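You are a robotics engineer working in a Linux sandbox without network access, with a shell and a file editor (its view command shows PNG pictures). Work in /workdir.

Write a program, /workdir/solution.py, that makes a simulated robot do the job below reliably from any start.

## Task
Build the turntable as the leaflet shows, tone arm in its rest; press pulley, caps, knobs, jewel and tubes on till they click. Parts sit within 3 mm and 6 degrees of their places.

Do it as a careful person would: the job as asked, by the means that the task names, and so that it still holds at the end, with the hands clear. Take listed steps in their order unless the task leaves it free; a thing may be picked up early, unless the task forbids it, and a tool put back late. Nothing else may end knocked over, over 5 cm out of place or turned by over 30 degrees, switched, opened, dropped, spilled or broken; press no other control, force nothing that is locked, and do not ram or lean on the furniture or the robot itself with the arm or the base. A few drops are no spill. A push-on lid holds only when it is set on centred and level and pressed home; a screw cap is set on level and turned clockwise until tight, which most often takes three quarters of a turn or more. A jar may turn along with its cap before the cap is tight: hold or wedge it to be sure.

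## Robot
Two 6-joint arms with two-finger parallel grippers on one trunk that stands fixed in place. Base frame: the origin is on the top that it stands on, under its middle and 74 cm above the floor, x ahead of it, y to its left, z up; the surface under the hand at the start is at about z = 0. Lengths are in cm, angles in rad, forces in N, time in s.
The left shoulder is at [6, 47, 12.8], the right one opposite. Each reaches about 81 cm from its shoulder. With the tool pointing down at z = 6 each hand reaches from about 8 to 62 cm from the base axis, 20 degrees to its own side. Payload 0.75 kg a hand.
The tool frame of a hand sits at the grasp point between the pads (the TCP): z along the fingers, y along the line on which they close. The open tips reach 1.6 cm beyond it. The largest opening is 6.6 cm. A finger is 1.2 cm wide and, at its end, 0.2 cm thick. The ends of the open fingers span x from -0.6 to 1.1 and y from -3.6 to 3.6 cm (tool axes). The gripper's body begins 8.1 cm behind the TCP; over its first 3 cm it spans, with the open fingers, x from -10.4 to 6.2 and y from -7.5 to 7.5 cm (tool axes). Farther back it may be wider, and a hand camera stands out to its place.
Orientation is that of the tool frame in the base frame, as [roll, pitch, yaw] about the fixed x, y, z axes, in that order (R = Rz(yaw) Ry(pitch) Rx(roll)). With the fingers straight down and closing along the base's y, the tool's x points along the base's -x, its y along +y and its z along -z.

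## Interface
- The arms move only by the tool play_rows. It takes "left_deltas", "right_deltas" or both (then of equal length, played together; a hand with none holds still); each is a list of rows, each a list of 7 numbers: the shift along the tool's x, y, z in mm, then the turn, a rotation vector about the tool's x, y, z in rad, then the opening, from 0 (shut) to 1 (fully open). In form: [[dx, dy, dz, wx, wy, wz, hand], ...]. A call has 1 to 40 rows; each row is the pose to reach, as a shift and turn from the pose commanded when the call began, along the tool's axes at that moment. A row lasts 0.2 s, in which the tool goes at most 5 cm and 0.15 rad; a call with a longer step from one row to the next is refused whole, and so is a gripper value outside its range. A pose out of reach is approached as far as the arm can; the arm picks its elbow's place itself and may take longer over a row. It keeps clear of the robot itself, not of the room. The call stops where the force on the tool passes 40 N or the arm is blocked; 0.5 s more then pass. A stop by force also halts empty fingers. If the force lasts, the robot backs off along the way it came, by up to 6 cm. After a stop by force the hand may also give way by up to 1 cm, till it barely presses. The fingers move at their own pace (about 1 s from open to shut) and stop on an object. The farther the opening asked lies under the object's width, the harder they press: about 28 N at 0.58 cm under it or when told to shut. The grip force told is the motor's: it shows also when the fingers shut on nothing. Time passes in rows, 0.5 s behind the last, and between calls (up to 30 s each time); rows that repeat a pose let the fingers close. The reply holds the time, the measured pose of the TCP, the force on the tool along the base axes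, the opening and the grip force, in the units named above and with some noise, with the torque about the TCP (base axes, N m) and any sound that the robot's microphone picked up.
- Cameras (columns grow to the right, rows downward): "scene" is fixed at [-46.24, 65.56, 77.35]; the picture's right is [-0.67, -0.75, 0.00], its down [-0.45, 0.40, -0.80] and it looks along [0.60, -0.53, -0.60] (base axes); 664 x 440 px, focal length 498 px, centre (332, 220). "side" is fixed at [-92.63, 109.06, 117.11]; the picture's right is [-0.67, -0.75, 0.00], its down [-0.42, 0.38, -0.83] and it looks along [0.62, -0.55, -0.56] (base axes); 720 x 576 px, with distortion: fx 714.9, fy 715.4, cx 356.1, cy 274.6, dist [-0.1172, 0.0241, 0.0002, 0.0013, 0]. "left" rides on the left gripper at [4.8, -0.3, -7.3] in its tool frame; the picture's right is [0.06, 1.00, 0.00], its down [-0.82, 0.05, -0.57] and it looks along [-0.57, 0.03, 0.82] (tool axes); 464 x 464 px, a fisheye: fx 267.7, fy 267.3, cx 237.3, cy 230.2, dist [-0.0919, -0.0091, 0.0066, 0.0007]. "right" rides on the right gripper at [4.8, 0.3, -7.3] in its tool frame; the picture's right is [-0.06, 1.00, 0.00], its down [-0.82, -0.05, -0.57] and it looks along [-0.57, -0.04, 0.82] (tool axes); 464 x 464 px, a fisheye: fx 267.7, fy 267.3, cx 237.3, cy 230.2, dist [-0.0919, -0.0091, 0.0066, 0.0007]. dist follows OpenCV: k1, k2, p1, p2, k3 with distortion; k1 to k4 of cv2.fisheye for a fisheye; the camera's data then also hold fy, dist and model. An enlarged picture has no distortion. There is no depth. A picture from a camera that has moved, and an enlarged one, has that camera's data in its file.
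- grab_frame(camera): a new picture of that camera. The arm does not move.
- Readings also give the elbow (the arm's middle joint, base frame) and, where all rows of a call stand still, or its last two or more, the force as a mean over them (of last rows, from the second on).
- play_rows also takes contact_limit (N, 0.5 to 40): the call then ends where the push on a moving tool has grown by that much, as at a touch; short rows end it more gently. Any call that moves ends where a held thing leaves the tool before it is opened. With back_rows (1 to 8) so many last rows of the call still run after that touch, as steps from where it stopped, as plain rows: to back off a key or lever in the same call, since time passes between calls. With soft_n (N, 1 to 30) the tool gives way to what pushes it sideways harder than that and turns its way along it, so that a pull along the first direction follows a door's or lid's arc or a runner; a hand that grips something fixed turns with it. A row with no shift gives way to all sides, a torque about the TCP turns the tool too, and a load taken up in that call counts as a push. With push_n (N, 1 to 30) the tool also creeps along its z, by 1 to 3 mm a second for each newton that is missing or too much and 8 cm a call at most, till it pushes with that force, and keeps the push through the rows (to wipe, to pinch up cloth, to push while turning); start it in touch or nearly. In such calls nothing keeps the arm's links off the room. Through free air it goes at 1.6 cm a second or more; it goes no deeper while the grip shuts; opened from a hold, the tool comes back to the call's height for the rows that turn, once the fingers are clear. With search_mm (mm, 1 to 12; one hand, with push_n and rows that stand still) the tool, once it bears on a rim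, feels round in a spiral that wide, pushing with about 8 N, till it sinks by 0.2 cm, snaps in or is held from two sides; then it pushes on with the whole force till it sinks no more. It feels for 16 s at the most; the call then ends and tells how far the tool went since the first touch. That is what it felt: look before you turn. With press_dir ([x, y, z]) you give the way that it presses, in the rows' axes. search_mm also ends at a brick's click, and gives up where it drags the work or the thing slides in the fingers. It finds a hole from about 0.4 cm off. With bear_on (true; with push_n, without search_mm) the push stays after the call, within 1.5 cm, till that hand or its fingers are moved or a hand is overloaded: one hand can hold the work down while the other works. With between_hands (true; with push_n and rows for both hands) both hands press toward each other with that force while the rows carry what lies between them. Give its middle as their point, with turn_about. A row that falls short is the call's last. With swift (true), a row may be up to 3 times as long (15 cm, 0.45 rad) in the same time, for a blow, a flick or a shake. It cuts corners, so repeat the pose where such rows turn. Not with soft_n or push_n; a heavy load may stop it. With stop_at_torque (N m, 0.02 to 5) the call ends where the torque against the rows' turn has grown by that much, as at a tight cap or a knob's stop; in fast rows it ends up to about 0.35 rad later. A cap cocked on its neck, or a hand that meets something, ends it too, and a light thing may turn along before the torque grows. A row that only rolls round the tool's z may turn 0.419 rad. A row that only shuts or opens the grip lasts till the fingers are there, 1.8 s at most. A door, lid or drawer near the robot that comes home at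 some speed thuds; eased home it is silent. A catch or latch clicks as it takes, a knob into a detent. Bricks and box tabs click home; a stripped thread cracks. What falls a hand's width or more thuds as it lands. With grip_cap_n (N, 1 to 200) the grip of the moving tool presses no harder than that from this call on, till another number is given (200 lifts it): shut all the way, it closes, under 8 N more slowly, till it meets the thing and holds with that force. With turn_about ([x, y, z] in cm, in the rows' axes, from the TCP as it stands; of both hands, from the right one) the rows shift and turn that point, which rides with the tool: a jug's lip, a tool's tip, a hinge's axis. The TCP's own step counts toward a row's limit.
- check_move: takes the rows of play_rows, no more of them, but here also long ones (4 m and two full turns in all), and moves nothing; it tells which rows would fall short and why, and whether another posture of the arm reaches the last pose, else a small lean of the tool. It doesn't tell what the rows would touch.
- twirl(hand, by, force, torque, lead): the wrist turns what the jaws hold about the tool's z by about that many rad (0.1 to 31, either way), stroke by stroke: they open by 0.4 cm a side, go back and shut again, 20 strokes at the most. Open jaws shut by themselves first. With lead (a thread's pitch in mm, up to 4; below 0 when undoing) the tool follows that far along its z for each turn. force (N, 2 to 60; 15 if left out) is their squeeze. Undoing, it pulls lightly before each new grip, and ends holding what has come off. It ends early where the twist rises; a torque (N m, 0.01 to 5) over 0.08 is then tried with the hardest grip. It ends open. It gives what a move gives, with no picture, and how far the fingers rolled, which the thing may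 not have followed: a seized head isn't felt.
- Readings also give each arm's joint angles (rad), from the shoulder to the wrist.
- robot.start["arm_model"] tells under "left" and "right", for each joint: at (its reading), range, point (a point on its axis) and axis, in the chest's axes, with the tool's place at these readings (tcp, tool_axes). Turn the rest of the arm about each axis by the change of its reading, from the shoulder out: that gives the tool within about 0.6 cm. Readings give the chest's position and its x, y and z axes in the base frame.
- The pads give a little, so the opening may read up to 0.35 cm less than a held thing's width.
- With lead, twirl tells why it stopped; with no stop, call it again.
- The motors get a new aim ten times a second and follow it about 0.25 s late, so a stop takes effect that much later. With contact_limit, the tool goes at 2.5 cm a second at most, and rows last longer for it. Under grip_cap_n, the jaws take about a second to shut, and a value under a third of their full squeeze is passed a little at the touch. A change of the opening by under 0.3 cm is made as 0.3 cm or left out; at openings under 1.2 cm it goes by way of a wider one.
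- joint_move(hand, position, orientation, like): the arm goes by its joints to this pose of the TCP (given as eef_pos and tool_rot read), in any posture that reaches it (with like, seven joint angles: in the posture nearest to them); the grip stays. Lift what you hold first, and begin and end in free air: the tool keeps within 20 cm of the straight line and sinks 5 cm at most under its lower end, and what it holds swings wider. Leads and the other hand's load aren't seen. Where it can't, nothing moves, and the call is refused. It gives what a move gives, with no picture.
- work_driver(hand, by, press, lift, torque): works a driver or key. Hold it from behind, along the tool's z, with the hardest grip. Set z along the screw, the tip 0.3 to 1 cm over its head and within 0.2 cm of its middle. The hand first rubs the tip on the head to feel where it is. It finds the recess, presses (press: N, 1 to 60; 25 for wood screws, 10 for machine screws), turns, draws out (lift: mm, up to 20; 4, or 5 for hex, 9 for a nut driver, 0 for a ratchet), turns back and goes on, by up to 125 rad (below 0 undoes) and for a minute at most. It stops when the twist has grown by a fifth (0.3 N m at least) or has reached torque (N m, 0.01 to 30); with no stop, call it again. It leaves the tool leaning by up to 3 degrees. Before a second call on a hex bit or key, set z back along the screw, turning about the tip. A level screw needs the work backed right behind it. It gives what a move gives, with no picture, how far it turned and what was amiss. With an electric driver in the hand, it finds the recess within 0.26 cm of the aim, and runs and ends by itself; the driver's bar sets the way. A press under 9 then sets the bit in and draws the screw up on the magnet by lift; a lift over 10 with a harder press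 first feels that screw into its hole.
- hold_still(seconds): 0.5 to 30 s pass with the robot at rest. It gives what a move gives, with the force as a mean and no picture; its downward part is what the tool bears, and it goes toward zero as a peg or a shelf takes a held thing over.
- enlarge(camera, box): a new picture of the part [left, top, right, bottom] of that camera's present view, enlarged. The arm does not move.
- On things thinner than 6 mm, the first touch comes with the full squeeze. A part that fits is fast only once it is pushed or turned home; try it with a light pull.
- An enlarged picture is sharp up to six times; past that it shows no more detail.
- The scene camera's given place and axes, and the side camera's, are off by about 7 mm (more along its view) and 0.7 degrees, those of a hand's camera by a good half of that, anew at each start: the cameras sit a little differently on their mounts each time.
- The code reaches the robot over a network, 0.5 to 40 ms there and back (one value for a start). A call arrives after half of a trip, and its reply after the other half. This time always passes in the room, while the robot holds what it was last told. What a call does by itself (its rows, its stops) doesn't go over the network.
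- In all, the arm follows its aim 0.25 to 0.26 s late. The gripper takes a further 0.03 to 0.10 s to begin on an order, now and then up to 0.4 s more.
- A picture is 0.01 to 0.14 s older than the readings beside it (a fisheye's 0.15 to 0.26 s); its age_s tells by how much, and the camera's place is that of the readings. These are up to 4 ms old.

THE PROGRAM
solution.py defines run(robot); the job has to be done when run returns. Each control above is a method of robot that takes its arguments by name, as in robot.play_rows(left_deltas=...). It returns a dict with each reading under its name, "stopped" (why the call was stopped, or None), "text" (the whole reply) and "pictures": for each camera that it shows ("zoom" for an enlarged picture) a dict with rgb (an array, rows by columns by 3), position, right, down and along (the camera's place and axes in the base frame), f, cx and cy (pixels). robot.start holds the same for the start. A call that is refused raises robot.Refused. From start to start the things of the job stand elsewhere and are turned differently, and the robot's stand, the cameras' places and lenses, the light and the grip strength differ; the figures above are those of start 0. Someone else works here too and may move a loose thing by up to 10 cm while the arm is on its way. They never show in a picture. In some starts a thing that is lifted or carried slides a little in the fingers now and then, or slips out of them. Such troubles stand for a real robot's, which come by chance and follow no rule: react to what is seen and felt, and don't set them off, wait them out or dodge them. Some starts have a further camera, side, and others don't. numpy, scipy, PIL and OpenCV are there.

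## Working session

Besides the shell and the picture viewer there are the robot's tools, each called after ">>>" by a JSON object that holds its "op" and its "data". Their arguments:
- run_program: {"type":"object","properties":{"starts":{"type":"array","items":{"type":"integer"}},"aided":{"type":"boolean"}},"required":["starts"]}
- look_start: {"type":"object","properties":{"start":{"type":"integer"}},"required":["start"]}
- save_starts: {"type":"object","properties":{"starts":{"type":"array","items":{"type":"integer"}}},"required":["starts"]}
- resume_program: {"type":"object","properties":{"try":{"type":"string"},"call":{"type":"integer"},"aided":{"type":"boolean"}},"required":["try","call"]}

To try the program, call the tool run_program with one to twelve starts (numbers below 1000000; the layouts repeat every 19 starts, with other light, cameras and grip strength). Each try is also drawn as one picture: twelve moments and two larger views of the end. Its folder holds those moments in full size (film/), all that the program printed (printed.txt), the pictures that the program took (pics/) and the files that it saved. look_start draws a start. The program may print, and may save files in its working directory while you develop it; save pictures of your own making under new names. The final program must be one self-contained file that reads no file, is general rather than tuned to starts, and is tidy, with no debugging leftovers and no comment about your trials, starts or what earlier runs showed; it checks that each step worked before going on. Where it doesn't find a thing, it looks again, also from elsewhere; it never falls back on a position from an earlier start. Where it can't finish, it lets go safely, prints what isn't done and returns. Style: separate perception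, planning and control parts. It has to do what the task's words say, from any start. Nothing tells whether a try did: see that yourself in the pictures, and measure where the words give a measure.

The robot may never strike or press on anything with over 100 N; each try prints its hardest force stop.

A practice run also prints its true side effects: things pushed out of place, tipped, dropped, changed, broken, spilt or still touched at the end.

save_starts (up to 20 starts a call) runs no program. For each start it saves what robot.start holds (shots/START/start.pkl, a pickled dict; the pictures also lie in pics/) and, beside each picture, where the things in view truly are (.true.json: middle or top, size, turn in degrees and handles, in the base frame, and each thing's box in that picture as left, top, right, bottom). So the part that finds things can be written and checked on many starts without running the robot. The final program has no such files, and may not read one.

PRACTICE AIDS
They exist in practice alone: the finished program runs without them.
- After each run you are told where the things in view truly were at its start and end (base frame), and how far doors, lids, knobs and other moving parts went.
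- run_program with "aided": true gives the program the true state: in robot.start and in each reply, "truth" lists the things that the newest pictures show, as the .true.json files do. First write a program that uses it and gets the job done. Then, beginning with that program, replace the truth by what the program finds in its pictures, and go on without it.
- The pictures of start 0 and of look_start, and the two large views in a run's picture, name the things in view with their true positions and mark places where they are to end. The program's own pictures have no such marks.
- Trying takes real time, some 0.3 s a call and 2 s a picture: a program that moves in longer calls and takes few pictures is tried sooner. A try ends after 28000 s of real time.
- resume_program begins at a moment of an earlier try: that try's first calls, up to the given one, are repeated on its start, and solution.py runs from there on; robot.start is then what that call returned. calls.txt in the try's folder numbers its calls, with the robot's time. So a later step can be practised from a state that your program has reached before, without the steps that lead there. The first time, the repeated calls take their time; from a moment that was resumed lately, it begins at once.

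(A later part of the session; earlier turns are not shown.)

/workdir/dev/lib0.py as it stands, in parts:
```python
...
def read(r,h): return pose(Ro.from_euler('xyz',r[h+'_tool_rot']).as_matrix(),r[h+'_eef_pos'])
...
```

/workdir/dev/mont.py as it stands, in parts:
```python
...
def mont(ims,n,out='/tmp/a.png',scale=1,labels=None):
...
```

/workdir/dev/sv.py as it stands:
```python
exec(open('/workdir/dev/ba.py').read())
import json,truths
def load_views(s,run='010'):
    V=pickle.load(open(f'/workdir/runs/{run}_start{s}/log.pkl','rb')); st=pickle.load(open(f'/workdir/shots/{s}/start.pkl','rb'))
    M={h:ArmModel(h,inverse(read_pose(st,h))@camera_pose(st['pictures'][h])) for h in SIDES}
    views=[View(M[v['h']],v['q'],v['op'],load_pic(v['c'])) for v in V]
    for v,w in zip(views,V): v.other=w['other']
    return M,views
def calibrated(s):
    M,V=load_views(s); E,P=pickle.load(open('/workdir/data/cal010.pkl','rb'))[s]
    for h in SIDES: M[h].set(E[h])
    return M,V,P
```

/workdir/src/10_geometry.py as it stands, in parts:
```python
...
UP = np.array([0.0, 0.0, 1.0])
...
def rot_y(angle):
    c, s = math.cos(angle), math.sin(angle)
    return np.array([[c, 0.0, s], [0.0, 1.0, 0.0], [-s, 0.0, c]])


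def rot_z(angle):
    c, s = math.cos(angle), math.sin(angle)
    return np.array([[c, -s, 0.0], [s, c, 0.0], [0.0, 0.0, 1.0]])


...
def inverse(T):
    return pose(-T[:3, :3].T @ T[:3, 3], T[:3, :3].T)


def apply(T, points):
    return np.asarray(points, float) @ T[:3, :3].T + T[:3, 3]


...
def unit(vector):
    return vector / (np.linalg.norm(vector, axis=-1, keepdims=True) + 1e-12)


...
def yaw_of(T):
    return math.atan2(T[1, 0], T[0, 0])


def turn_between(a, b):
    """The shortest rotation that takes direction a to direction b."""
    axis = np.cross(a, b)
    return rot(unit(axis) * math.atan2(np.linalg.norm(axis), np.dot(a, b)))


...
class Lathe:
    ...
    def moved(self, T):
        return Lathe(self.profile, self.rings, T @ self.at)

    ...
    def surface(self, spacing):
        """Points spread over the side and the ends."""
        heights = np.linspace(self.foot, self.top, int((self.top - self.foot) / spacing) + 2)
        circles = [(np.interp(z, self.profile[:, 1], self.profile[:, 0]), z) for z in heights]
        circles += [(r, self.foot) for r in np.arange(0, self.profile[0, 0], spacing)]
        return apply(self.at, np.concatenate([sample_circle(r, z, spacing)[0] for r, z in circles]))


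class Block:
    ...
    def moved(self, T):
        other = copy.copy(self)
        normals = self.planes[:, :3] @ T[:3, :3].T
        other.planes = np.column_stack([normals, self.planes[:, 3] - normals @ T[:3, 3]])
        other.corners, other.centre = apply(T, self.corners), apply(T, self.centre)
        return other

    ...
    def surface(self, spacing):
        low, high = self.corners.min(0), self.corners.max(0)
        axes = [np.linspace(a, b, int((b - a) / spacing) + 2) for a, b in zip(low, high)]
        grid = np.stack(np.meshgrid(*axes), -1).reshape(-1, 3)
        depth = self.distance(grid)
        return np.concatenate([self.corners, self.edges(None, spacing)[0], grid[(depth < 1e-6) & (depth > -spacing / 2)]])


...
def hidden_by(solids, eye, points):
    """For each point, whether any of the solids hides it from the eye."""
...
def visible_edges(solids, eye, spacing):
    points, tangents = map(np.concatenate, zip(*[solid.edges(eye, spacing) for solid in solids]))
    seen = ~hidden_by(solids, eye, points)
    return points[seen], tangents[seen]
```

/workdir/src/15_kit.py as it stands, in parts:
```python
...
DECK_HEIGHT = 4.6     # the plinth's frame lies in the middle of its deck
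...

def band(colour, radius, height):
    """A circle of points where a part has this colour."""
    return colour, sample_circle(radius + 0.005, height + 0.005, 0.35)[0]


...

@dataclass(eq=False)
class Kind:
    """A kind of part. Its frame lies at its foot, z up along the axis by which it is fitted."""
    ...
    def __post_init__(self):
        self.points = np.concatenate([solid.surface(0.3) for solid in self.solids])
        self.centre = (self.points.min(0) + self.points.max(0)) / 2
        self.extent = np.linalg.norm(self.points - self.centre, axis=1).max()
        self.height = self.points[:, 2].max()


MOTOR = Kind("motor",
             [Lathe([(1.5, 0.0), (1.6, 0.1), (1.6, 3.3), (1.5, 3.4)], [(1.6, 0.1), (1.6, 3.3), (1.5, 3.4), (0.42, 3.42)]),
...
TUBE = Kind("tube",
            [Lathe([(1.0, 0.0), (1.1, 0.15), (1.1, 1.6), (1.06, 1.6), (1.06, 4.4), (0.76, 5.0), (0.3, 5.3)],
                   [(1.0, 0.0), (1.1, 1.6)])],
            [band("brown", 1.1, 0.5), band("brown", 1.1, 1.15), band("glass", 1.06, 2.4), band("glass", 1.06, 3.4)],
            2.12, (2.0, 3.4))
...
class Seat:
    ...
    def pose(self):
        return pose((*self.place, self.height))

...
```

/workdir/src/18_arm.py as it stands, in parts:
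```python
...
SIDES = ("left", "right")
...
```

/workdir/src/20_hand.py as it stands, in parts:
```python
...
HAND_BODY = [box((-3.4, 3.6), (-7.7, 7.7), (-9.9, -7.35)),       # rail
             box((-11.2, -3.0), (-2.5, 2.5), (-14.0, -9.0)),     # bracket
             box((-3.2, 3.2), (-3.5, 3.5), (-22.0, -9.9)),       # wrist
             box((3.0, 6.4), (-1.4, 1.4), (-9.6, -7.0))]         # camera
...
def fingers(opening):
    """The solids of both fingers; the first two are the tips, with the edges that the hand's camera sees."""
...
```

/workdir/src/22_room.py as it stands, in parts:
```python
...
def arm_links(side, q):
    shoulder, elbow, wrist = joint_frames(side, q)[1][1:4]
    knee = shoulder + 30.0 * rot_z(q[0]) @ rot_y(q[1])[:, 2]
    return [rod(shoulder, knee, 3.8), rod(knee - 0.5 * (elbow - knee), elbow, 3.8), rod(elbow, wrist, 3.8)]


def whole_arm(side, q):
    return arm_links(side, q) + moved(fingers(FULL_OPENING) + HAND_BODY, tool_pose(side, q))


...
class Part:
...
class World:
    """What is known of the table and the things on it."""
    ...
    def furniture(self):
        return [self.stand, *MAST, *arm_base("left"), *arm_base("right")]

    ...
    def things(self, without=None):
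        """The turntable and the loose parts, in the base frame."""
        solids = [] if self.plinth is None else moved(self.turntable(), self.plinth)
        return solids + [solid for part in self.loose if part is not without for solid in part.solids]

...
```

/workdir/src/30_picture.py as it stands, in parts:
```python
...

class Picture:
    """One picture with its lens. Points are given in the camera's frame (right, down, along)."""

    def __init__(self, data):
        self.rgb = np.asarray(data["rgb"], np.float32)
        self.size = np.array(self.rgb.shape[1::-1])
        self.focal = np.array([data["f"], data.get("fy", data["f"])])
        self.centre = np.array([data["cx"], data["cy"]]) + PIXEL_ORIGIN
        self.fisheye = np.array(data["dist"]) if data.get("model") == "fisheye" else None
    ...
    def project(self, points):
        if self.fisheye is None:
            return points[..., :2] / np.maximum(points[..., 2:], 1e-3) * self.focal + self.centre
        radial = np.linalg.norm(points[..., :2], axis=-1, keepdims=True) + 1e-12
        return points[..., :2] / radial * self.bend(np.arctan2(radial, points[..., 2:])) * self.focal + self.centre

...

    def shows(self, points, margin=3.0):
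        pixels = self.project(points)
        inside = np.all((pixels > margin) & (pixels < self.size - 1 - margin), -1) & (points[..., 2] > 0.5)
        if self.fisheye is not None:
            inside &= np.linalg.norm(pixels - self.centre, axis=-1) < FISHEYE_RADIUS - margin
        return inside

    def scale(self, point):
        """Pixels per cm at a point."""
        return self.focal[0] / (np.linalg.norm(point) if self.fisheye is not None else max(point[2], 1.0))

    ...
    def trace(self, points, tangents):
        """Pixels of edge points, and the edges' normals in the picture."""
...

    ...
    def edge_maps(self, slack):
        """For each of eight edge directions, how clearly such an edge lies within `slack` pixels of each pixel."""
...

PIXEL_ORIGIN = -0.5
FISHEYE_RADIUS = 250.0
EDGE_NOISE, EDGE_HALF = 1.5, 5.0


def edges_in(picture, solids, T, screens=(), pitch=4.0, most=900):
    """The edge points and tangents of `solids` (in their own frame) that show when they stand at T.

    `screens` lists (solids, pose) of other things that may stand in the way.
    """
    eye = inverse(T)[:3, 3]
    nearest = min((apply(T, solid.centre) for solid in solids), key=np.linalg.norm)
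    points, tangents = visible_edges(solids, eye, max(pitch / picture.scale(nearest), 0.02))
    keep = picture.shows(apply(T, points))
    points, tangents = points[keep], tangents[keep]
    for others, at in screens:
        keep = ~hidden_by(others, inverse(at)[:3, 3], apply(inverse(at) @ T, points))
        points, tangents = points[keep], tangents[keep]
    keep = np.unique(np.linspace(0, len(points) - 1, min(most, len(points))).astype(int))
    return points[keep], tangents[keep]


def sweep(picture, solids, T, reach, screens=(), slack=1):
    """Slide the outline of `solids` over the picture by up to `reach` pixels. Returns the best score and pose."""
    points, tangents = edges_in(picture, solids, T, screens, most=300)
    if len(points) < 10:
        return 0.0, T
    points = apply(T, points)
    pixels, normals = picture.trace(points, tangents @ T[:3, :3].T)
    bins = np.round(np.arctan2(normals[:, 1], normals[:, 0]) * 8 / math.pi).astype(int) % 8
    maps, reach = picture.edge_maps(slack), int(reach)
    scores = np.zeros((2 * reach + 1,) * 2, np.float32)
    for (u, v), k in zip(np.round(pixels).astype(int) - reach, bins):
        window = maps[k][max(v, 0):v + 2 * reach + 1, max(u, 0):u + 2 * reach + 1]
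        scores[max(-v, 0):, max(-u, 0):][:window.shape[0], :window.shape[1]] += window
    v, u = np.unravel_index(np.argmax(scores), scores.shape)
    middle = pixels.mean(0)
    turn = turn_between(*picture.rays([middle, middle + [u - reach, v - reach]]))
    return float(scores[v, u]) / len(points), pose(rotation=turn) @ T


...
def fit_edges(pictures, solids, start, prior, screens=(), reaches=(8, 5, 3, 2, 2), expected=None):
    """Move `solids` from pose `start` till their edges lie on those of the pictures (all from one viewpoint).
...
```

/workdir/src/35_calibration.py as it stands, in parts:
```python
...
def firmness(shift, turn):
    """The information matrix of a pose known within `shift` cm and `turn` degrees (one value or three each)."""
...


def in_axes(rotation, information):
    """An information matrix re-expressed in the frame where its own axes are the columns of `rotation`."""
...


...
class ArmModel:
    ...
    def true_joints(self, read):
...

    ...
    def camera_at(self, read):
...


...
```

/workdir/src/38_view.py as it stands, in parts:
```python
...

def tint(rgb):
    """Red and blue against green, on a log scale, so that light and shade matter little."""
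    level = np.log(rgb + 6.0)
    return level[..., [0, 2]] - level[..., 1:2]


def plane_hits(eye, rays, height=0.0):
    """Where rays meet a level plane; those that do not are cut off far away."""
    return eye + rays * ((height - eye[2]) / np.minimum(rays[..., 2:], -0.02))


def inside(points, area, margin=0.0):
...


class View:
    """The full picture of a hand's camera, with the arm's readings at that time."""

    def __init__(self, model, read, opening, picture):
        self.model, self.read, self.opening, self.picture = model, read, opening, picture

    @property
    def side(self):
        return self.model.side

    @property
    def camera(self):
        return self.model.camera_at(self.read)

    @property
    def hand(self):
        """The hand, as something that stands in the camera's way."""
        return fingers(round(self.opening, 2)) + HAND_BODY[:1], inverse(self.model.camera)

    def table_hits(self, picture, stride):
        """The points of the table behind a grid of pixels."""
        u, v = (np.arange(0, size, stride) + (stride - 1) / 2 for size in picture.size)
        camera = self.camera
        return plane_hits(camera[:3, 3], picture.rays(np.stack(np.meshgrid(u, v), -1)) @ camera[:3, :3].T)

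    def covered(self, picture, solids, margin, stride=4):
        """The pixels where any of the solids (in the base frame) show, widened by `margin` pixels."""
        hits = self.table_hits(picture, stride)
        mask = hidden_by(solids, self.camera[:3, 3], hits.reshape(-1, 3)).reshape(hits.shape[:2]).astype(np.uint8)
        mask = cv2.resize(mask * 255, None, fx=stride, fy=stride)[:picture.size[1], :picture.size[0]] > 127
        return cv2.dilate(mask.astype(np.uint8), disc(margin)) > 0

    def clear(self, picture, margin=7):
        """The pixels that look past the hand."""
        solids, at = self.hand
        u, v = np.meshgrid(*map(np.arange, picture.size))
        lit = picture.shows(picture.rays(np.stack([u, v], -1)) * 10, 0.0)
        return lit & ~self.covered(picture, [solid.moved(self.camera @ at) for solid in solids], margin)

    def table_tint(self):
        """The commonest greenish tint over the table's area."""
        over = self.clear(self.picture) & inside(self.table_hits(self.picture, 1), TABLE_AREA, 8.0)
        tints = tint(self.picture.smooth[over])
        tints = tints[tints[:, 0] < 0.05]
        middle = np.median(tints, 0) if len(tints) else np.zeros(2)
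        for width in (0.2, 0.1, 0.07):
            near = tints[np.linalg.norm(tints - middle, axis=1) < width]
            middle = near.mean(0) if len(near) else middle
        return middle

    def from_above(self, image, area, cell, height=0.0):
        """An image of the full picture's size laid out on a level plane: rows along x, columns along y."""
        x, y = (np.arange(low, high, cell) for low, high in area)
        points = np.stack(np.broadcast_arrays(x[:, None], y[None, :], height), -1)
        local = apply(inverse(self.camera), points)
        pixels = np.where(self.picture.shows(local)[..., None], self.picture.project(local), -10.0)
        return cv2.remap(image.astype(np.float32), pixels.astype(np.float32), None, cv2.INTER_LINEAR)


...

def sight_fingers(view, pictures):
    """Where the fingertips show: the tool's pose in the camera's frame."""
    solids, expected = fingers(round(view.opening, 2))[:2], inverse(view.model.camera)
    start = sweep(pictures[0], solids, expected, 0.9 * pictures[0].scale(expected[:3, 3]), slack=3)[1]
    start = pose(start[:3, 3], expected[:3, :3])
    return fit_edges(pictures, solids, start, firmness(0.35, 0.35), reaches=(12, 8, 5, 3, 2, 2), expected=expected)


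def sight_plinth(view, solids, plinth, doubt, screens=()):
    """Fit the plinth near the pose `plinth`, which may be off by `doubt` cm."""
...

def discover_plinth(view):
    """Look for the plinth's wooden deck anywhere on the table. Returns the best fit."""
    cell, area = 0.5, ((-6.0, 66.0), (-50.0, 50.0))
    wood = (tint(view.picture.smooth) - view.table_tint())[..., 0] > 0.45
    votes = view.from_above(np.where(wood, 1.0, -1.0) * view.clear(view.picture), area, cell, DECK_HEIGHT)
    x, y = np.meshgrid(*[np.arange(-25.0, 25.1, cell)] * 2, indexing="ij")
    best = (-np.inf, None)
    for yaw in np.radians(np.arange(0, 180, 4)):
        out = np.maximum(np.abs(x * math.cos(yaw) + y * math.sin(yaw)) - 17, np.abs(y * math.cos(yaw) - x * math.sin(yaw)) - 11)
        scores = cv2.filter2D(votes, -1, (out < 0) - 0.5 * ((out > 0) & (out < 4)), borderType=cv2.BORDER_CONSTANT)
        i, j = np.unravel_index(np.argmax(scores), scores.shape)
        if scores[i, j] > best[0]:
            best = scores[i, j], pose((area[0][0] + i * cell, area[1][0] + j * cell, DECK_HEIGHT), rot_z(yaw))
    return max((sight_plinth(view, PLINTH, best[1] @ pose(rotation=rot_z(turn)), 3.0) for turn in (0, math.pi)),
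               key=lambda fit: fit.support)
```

View /tmp/a.png

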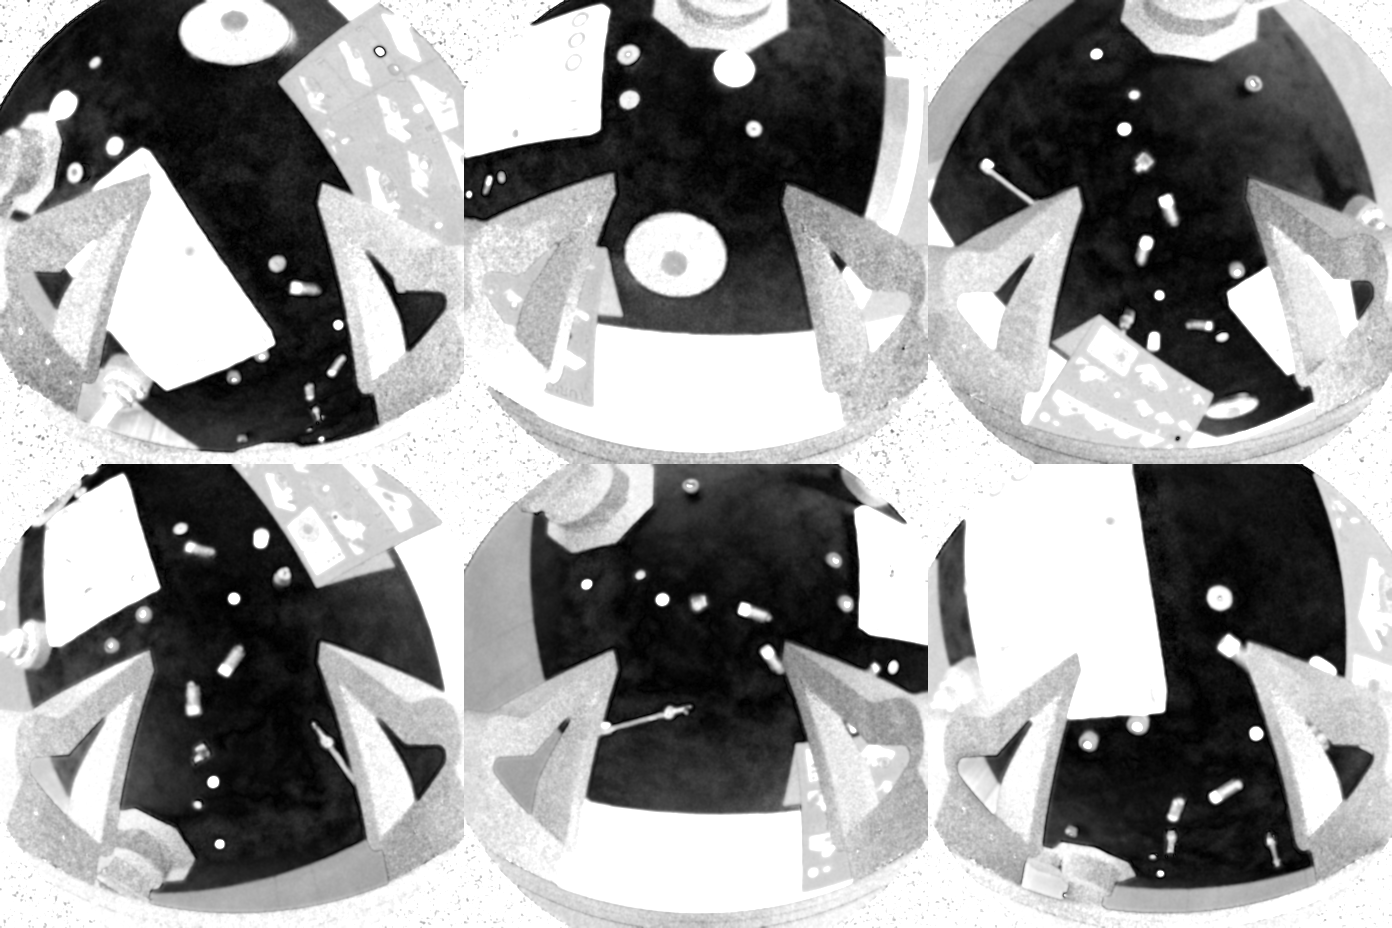

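```bash
cd /workdir; python3 - <<'E'
p='/workdir/src/30_picture.py'; s=open(p).read()
a=s.index('def sweep('); b=s.index('@dataclass\nclass Fit')
s=s[:a]+'''def sweep(picture, solids, T, reach, screens=(), slack=1, marks=()):
    """Slide the outline of `solids` over the picture by up to `reach` pixels. Returns the best score and pose.

    `marks` pairs further points of the solids with maps that tell how well each pixel suits them.
    """
    points, tangents = edges_in(picture, solids, T, screens, most=300)
    if len(points) < 10:
        return 0.0, T
    pixels, normals = picture.trace(apply(T, points), tangents @ T[:3, :3].T)
    bins = np.round(np.arctan2(normals[:, 1], normals[:, 0]) * 8 / math.pi).astype(int) % 8
    maps, reach = picture.edge_maps(slack), int(reach)
    scores = summed_windows([maps[k] for k in bins], pixels, reach)
    if marks:
        spots, suits = zip(*marks)
        scores = (scores + summed_windows(suits, picture.project(apply(T, spots)), reach)) / 2
    v, u = np.unravel_index(np.argmax(scores), scores.shape)
    middle = pixels.mean(0)
    turn = turn_between(*picture.rays([middle, middle + [u - reach, v - reach]]))
    return float(scores[v, u]), pose(rotation=turn) @ T


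def summed_windows(maps, pixels, reach):
    """The mean of the square windows about each pixel in its map."""
    total, side = np.zeros((2 * reach + 1,) * 2, np.float32), 2 * reach + 1
    for image, (u, v) in zip(maps, np.round(pixels).astype(int) - reach):
        window = image[max(v, 0):max(v + side, 0), max(u, 0):max(u + side, 0)]
        total[max(-v, 0):, max(-u, 0):][:window.shape[0], :window.shape[1]] += window
    return total / len(pixels)


'''+s[b:]
a=s.index('def edges_in('); b=s.index('def sweep(')
s=s[:a]+'''def showing(picture, T, points, screens):
    """Which points of a thing that stands at T are in the picture and not behind the screens.

    `screens` lists (solids, pose) of other things that may stand in the way.
    """
    keep = picture.shows(apply(T, points))
    for others, at in screens:
        keep[keep] = ~hidden_by(others, inverse(at)[:3, 3], apply(inverse(at) @ T, points[keep]))
    return keep


def edges_in(picture, solids, T, screens=(), pitch=4.0, most=900):
    """The edge points and tangents of `solids` (in their own frame) that show when they stand at T."""
    nearest = min((apply(T, solid.centre) for solid in solids), key=np.linalg.norm)
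    points, tangents = visible_edges(solids, inverse(T)[:3, 3], max(pitch / picture.scale(nearest), 0.02))
    keep = np.flatnonzero(showing(picture, T, points, screens))
    keep = keep[np.unique(np.linspace(0, len(keep) - 1, min(most, len(keep))).astype(int))]
    return points[keep], tangents[keep]


'''+s[b:]
s=s.replace('''    def shows(self, points''','''    def grid(self, stride=1):
        """Unit directions through every `stride`-th pixel."""
        u, v = (np.arange(0, size, stride) + (stride - 1) / 2 for size in self.size)
        return self.rays(np.stack(np.meshgrid(u, v), -1))

    def shows(self, points''')
s=s.replace('''PIXEL_ORIGIN = -0.5
FISHEYE_RADIUS = 250.0
EDGE_NOISE, EDGE_HALF = 1.5, 5.0


''','').replace('class Picture:','''PIXEL_ORIGIN = -0.5
FISHEYE_RADIUS = 250.0
EDGE_NOISE, EDGE_HALF = 1.5, 5.0     # slopes of colour that count as no edge, and as half a clear one


class Picture:''')
open(p,'w').write(s)

p='/workdir/src/38_view.py'; s=open(p).read()
a=s.index('def tint('); b=s.index('def plane_hits')
s=s[:a]+'''TABLE_SPREAD = np.array([0.1, 0.1, 0.7], np.float32)     # how far the table's hue strays from place to place


def hue(rgb):
    """Red and blue against green, and the brightness, all on a log scale."""
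    level = np.log(rgb + 6.0)
    return np.stack([level[..., 0] - level[..., 1], level[..., 2] - level[..., 1], level.mean(-1)], -1)


def disc(radius):
    return cv2.getStructuringElement(cv2.MORPH_ELLIPSE, (2 * int(radius) + 1,) * 2)


def widened(mask, radius):
    return cv2.dilate(mask.astype(np.uint8), disc(radius)) > 0


'''+s[b:]
a=s.index('class View:'); b=s.index('def sight_fingers')
s=s[:a]+'''class View:
    """The full picture of a hand's camera, with the arm's readings at that time."""

    def __init__(self, model, read, opening, picture):
        self.model, self.read, self.opening, self.picture = model, read, opening, picture

    @property
    def side(self):
        return self.model.side

    @property
    def camera(self):
        return self.model.camera_at(self.read)

    @property
    def hand(self):
        """The hand, as a screen in the camera's way."""
        return fingers(round(self.opening, 2)) + HAND_BODY[:1], inverse(self.model.camera)

    def screens(self, solids):
        """The hand and some solids of the base frame, as screens."""
        return [self.hand, (solids, inverse(self.camera))]

    def table_hits(self, stride=1, height=0.0):
        """The points of the table behind a grid of pixels."""
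        camera = self.camera
        return plane_hits(camera[:3, 3], self.picture.grid(stride) @ camera[:3, :3].T, height)

    def covered(self, solids, margin):
        """The pixels where any of the solids (in the base frame) show, widened by `margin` pixels."""
        hits = self.table_hits(2)
        mask = hidden_by(solids, self.camera[:3, 3], hits.reshape(-1, 3)).reshape(hits.shape[:2])
        return widened(cv2.resize(mask.astype(np.uint8) * 255, tuple(self.picture.size)) > 127, margin)

    @functools.cached_property
    def clear(self):
        """The pixels that look past the hand."""
        solids, at = self.hand
        return self.picture.shows(10 * self.picture.grid(), 0.0) & ~self.covered(moved(solids, self.camera @ at), 7)

    @functools.cached_property
    def table_hue(self):
        """For each pixel, the hue that the bare table has thereabouts."""
        hues = hue(self.picture.smooth)
        bare = self.clear & inside(self.table_hits(), TABLE_AREA, 4.0)
        green = hues[bare & (hues[..., 0] < 0.05) & (hues[..., 1] < -0.08)]
        usual = np.median(green, 0) if len(green) else np.array([-0.15, -0.3, 4.6], np.float32)
        for width in (2.0, 1.0, 0.8):
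            near = green[np.linalg.norm((green - usual) / TABLE_SPREAD, axis=1) < width]
            usual = near.mean(0) if len(near) else usual
        local = usual
        for _ in range(2):
            weight = ~widened(~bare | (np.linalg.norm((hues - local) / TABLE_SPREAD, axis=2) > 1), 2)
            weight = np.dstack([weight] * 3).astype(np.float32)
            total, share = (cv2.GaussianBlur(image, (0, 0), 14) for image in (hues * weight, weight))
            local = (total + 0.01 * usual) / (share + 0.01)
        return local

    def hues(self, picture):
        """The hues of the full picture, or of an enlarged part of it, against that of the table."""
        return hue(picture.smooth) - self.picture.colours(self.picture.project(picture.grid()), self.table_hue)

    @functools.cached_property
    def odd(self):
        """The pixels that do not look like the bare table."""
        return np.linalg.norm(self.hues(self.picture) / TABLE_SPREAD, axis=2) > 1

    def sample(self, image, points):
        """An image of the full picture's size at a grid of points in the base frame; 0 where it shows none."""
        local = apply(inverse(self.camera), points)
        pixels = np.where(self.picture.shows(local)[..., None], self.picture.project(local), -10.0)
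        return cv2.remap(image.astype(np.float32), pixels.astype(np.float32), None, cv2.INTER_LINEAR)


def level_grid(area, cell, height=0.0):
    """Points of a level plane, in rows along x and columns along y."""
    x, y = (np.arange(low, high, cell) for low, high in area)
    return np.stack(np.broadcast_arrays(x[:, None], y[None, :], height), -1)


def best_placing(votes, grid, pattern, yaws):
    """The score and pose at which `pattern(x, y)` gathers most votes on a level grid."""
    cell = grid[1, 0, 0] - grid[0, 0, 0]
    x, y = np.meshgrid(*[np.arange(-26.0, 26.01, cell)] * 2, indexing="ij")
    placings = []
    for yaw in yaws:
        c, s = math.cos(yaw), math.sin(yaw)
        scores = cv2.filter2D(votes, -1, pattern(x * c + y * s, y * c - x * s), borderType=cv2.BORDER_CONSTANT)
        best = np.unravel_index(np.argmax(scores), scores.shape)
        placings.append((scores[best] * cell ** 2, pose(grid[best], rot_z(yaw))))
    return max(placings, key=lambda placing: placing[0])


'''+s[b:]
a=s.index('def discover_plinth')
s=s[:a]+'''def discover_plinth(view, solids):
    """Look for the plinth's wooden deck anywhere on the table. Returns the best fit."""
    def deck(x, y):
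        out = np.maximum(np.abs(x) - 17, np.abs(y) - 11)
        return (out < 0) - 0.5 * ((out > 0) & (out < 4))

    grid = level_grid(((-6.0, 66.0), (-50.0, 50.0)), 0.5, DECK_HEIGHT)
    wood = np.where(view.hues(view.picture)[..., 0] > 0.45, 1.0, -1.0 * ~view.odd)
    at = best_placing(view.sample(wood * view.clear, grid), grid, deck, np.radians(np.arange(0, 180, 4)))[1]
    return max((sight_plinth(view, solids, at @ pose(rotation=rot_z(turn)), 3.0) for turn in (0, math.pi)),
               key=lambda fit: fit.support)


def map_table(world, views):
    """Sets how far the table reaches and where the leaflet stands, from where these views show bare table."""
    def stand_foot(x, y):
        beside = np.maximum(-x, np.abs(y) - 21)
        return (x < 6) * ((beside < 0) - 1.0 * ((beside > 0) & (beside < 3)))

    grid = level_grid(TABLE_AREA, 0.5)
    bare, odd = np.zeros(grid.shape[:2], bool), np.zeros(grid.shape[:2], bool)
    for view in views:
        steep = unit(view.camera[:3, 3] - grid)[..., 2] > 0.45
        open_to_view = view.clear & ~view.covered(world.things(), 4)
        bare |= steep & (view.sample(open_to_view & ~view.odd, grid) > 0.9)
        odd |= steep & (view.sample(open_to_view & view.odd, grid) > 0.9)
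    bare = cv2.morphologyEx(bare.astype(np.uint8), cv2.MORPH_OPEN, disc(3)) > 0
    world.table = tuple((min(low, seen.min(initial=0.0)), max(high, seen.max(initial=0.0)))
                        for (low, high), seen in zip(SAFE_AREA, grid[bare].T))
    votes = np.where(bare, -1.0, odd) * inside(grid, ((38.0, world.table[0][1] - 2), world.table[1]))
    score, at = best_placing(votes.astype(np.float32), grid, stand_foot, np.radians(np.arange(-12, 12.1, 1.0)))
    if score > 280:
        world.stand = LEAFLET_STAND.moved(at)
    return score, at


'''
open(p,'w').write(s)
E
cat > src/39_parts.py <<'E'
# =============================================================================
# Perception: telling the parts apart
# =============================================================================

UPRIGHT, LYING, UPSIDE_DOWN = np.eye(3), rot_y(math.pi / 2), rot_y(math.pi)


def resting(kind, rotation, place):
    """The pose of a part so turned that rests on the level of `place`, with its middle above that point."""
    offset = rotation @ kind.centre
    return pose(place - [offset[0], offset[1], (kind.points @ rotation[2]).min()], rotation)


def postures(kind, tumbled):
    """The ways a part may lie: as it comes in the kit, or also as it may after a fall."""
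    def headings(count, span):
        return [rot_z(span * k / count) for k in range(count)]

    count = 12 * round(kind.extent / 1.7) if kind.turns else 1
    standing = headings(count, 2 * math.pi / max(kind.turns, 1))
    lying = [turn @ LYING for turn in headings(24, 2 * math.pi)]
    if tumbled:
        return standing + lying + [turn @ UPSIDE_DOWN for turn in standing]
    return lying if kind is TUBE else standing


@dataclass
class Sighting:
    part: Part
    edges: float       # how well the outline, the colours and the bare ground about it bear it out, each 0 to 1
    colours: float
    ground: float

    @property
    def score(self):
        return 0.5 * self.edges + 0.3 * self.colours + 0.2 * self.ground


class Closeup:
    """An enlarged part of a view, in which parts are looked for. `others` are solids that may hide them."""

    def __init__(self, view, picture, others):
        self.view, self.picture, self.screens = view, picture, view.screens(others)
        self.camera = view.camera
        self.hues = view.hues(picture)
        self._suits = {}

    def suits(self, paint):
        """How well each pixel suits a paint, 0 to 1."""
        if paint not in self._suits:
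            middle, spread = PAINTS[paint]
            away = (((self.hues - np.float32(middle)) / np.float32(spread)) ** 2).sum(2)
            self._suits[paint] = 1 / (1 + (away / 6) ** 2)
        return self._suits[paint]

    def marks(self, kind, T):
        """The part's painted points that show when it is at T in the camera's frame, with their paints."""
        shown = ~hidden_by(kind.solids, inverse(T)[:3, 3], kind.painted)
        shown &= showing(self.picture, T, kind.painted, self.screens)
        return [(kind.painted[i], kind.paints[i]) for i in np.flatnonzero(shown)]

    def lay(self, kind, rotation, through, level):
        """The pose of a part resting on `level` whose middle shows in line with the point `through`."""
        eye = self.camera[:3, 3]
        height = apply(resting(kind, rotation, UP * level), kind.centre)[2]
        place = plane_hits(eye, unit(through - eye), height)
        return resting(kind, rotation, np.array([place[0], place[1], level]))

    def try_out(self, kind, rotation, through, level, reach):
        """Slides one posture over the picture within `reach` cm. Returns the score and where it suits best."""
        T = inverse(self.camera) @ self.lay(kind, rotation, through, level)
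        marks = [(point, self.suits(paint)) for point, paint in self.marks(kind, T)]
        score, T = sweep(self.picture, kind.solids, T, reach * self.picture.scale(T[:3, 3]), self.screens, 3, marks)
        return score, Part(kind, self.lay(kind, rotation, apply(self.camera @ T, kind.centre), level))

    def refine(self, part):
        """Fits a resting part closely and judges the fit."""
        kind, back = part.kind, inverse(self.camera)
        prior = in_axes(back[:3, :3], firmness((0.6, 0.6, 0.15), (0.7, 0.7, 8.0)))
        fit = fit_edges([self.picture], kind.solids, back @ part.pose, prior, self.screens, (12, 8, 5, 3, 2))
        whole = len(edges_in(self.picture, kind.solids, fit.pose)[0])
        in_picture = self.picture.shows(apply(fit.pose, kind.points)).mean() * fit.count / max(whole, 1)
        marks = self.marks(kind, fit.pose)
        colours = np.mean([self.value(self.suits(paint), apply(fit.pose, point)) for point, paint in marks] or [0.0])
        return Sighting(Part(kind, self.camera @ fit.pose), fit.support * min(1.0, in_picture / 0.6), colours,
                        self.ground_about(kind, fit.pose))

    def value(self, image, point):
        u, v = np.round(self.picture.project(point)).astype(int)
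        return image[v, u]

    def ground_about(self, kind, T):
        """The share of bare ground in a ring round the part's outline."""
        outline = np.zeros(self.hues.shape[:2], np.uint8)
        for solid in kind.solids:
            corners = self.picture.project(apply(T, solid.surface(0.4)))
            cv2.fillConvexPoly(outline, cv2.convexHull(corners.clip(-2000, 2000).astype(np.int32)), 1)
        away = cv2.distanceTransform(1 - outline, cv2.DIST_L2, 3) / self.picture.scale(T[:3, 3])
        ring = np.argwhere((away > 0.2) & (away < 0.45))[::7]
        points = self.picture.rays(ring[:, ::-1]) * (np.linalg.norm(T[:3, 3]) + 3.0)
        v, u = ring[showing(self.picture, np.eye(4), points, self.screens)].T
        return float(np.maximum(self.suits("table"), self.suits("wood"))[v, u].mean()) if len(v) else 0.0

    def recognise(self, kinds, through, reach, levels=(0.0,), tumbled=False):
        """The sightings of parts of these kinds about the point `through`, the likeliest first."""
        tries = [self.try_out(kind, rotation, through, level, reach)
                 for kind in kinds for level in levels for rotation in postures(kind, tumbled)]
        chosen = []
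        for _, part in sorted(tries, key=lambda entry: -entry[0]):
            if len(chosen) < 7 and sum(other.kind is part.kind for other in chosen) < (5 if len(kinds) == 1 else 3):
                chosen.append(part)
        return sorted(map(self.refine, chosen), key=lambda sighting: -sighting.score)


@dataclass
class Spot:
    """Something in a view that is not bare table and not a known thing."""
    point: np.ndarray
    radius: float
    whole: bool        # it lies free of the picture's rim and of the known things


def unexplained_spots(view, world, others):
    """`others` are the solids that are known to stand about."""
    hits = view.table_hits(height=1.0)
    eye = view.camera[:3, 3]
    searched = view.clear & inside(hits, world.table, 2.5) & ~view.covered(others, 3)
    searched &= unit(eye - hits)[..., 2] > 0.55
    odd = cv2.morphologyEx((view.odd & searched).astype(np.uint8), cv2.MORPH_OPEN, disc(1))
    count, labels = cv2.connectedComponents(cv2.morphologyEx(odd, cv2.MORPH_CLOSE, disc(3)))
    rim, spots = widened(~searched, 2), []
    for label in range(1, count):
        patch = labels == label
        rays = unit(hits[patch] - eye)
        middle = plane_hits(eye, unit(rays.mean(0)), 1.0)
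        distance = np.linalg.norm(middle - eye)
        radius = np.linalg.norm(rays - unit(middle - eye), axis=1).max() * distance
        area = (patch & ~rim).sum() * (distance / view.picture.focal[0]) ** 2
        if area > 0.7 and radius < 13:
            spots.append(Spot(middle, radius, not (patch & rim).any()))
    return spots


E
python3 - <<'E'
p='/workdir/src/15_kit.py'; s=open(p).read()
s=s.replace('''        self.height = self.points[:, 2].max()
''','''        self.height = self.points[:, 2].max()
        self.painted = np.concatenate([points for _, points in self.paint])
        self.paints = [colour for colour, points in self.paint for _ in points]
''')
s=s.replace('def band(','''PAINTS = {"table": ((0, 0, -0.1), (0.05, 0.05, 0.3)), "wood": ((0.8, -0.1, -0.2), (0.15, 0.15, 0.3)),
          **{k: ((0.2, 0.25, 0), (0.1, 0.1, 0.6)) for k in "steel black white slate glass mirror".split()},
          "brass": ((0.5, -0.5, 0), (0.2, 0.4, 0.6)), "cream": ((0.3, 0.1, 0.6), (0.1, 0.1, 0.3)),
          "blue": ((-0.3, 0.7, 0), (0.2, 0.2, 0.4)), "red": ((1.3, 0.3, 0), (0.4, 0.2, 0.4)), "green": ((-0.7, -0.4, -0.2), (0.3, 0.3, 0.4)),
          "orange": ((0.9, -0.4, 0), (0.2, 0.3, 0.4)), "brown": ((0.6, 0.1, -0.6), (0.2, 0.2, 0.4))}


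def band(''')
open(p,'w').write(s)
E
cat > /tmp/t.py <<'E'
exec(open('/workdir/dev/sv.py').read())
import time
ims=[]
for s in (0,1,3,7,14,18):
    M,V,P=calibrated(s); W=World(); W.plinth=P; t=time.time()
    sc,at=map_table(W,[V[i] for i in (0,1,2,3,8,9,10,11)]); print(s,round(sc),at[:2,3],np.degrees(yaw_of(at)).round(),W.table,round(time.time()-t,1))
    for i in (1,14):
        v=V[i]; t=time.time()
        S=W.furniture()+W.things()+arm_links(v.side,v.model.true_joints(v.read))+whole_arm(SIDES[v.side=='left'],v.other)
        sp=unexplained_spots(v,W,S); im=v.picture.rgb[...,::-1].astype(np.uint8).copy()
        for p in sp:
            c=apply(inverse(v.camera),p.point); cv2.circle(im,tuple(v.picture.project(c).astype(int)),int(p.radius*v.picture.scale(c))+3,(255,255,0) if p.whole else (255,0,255),1)
        ims.append(im)
    print(time.time()-t)
mont(ims,4,scale=0.85)
E
python3 /tmp/t.py
```

```text
0 404 [52.   7.5] 2.0 ((-4.0, np.float64(74.5)), (np.float64(-61.5), np.float64(70.0))) 2.2
0.2620878219604492
1 404 [54.  -1.5] -1.0 ((-4.0, np.float64(75.0)), (np.float64(-71.5), np.float64(67.5))) 2.1
0.268798828125
3 360 [46.5 13.5] -1.0 ((-4.0, np.float64(68.5)), (np.float64(-56.5), np.float64(82.5))) 2.1
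0.26402950286865234
7 395 [54.  9.] -1.0 ((-4.0, np.float64(74.0)), (np.float64(-61.5), np.float64(70.0))) 1.9
0.2402026653289795
14 401 [54.5 -1.5] -1.0 ((-4.0, np.float64(74.5)), (np.float64(-71.0), np.float64(67.5))) 2.0
0.23787450790405273
18 393 [52.5  6.5] -3.0 ((-4.0, np.float64(74.5)), (np.float64(-62.0), np.float64(65.0))) 1.9
0.26130175590515137
```

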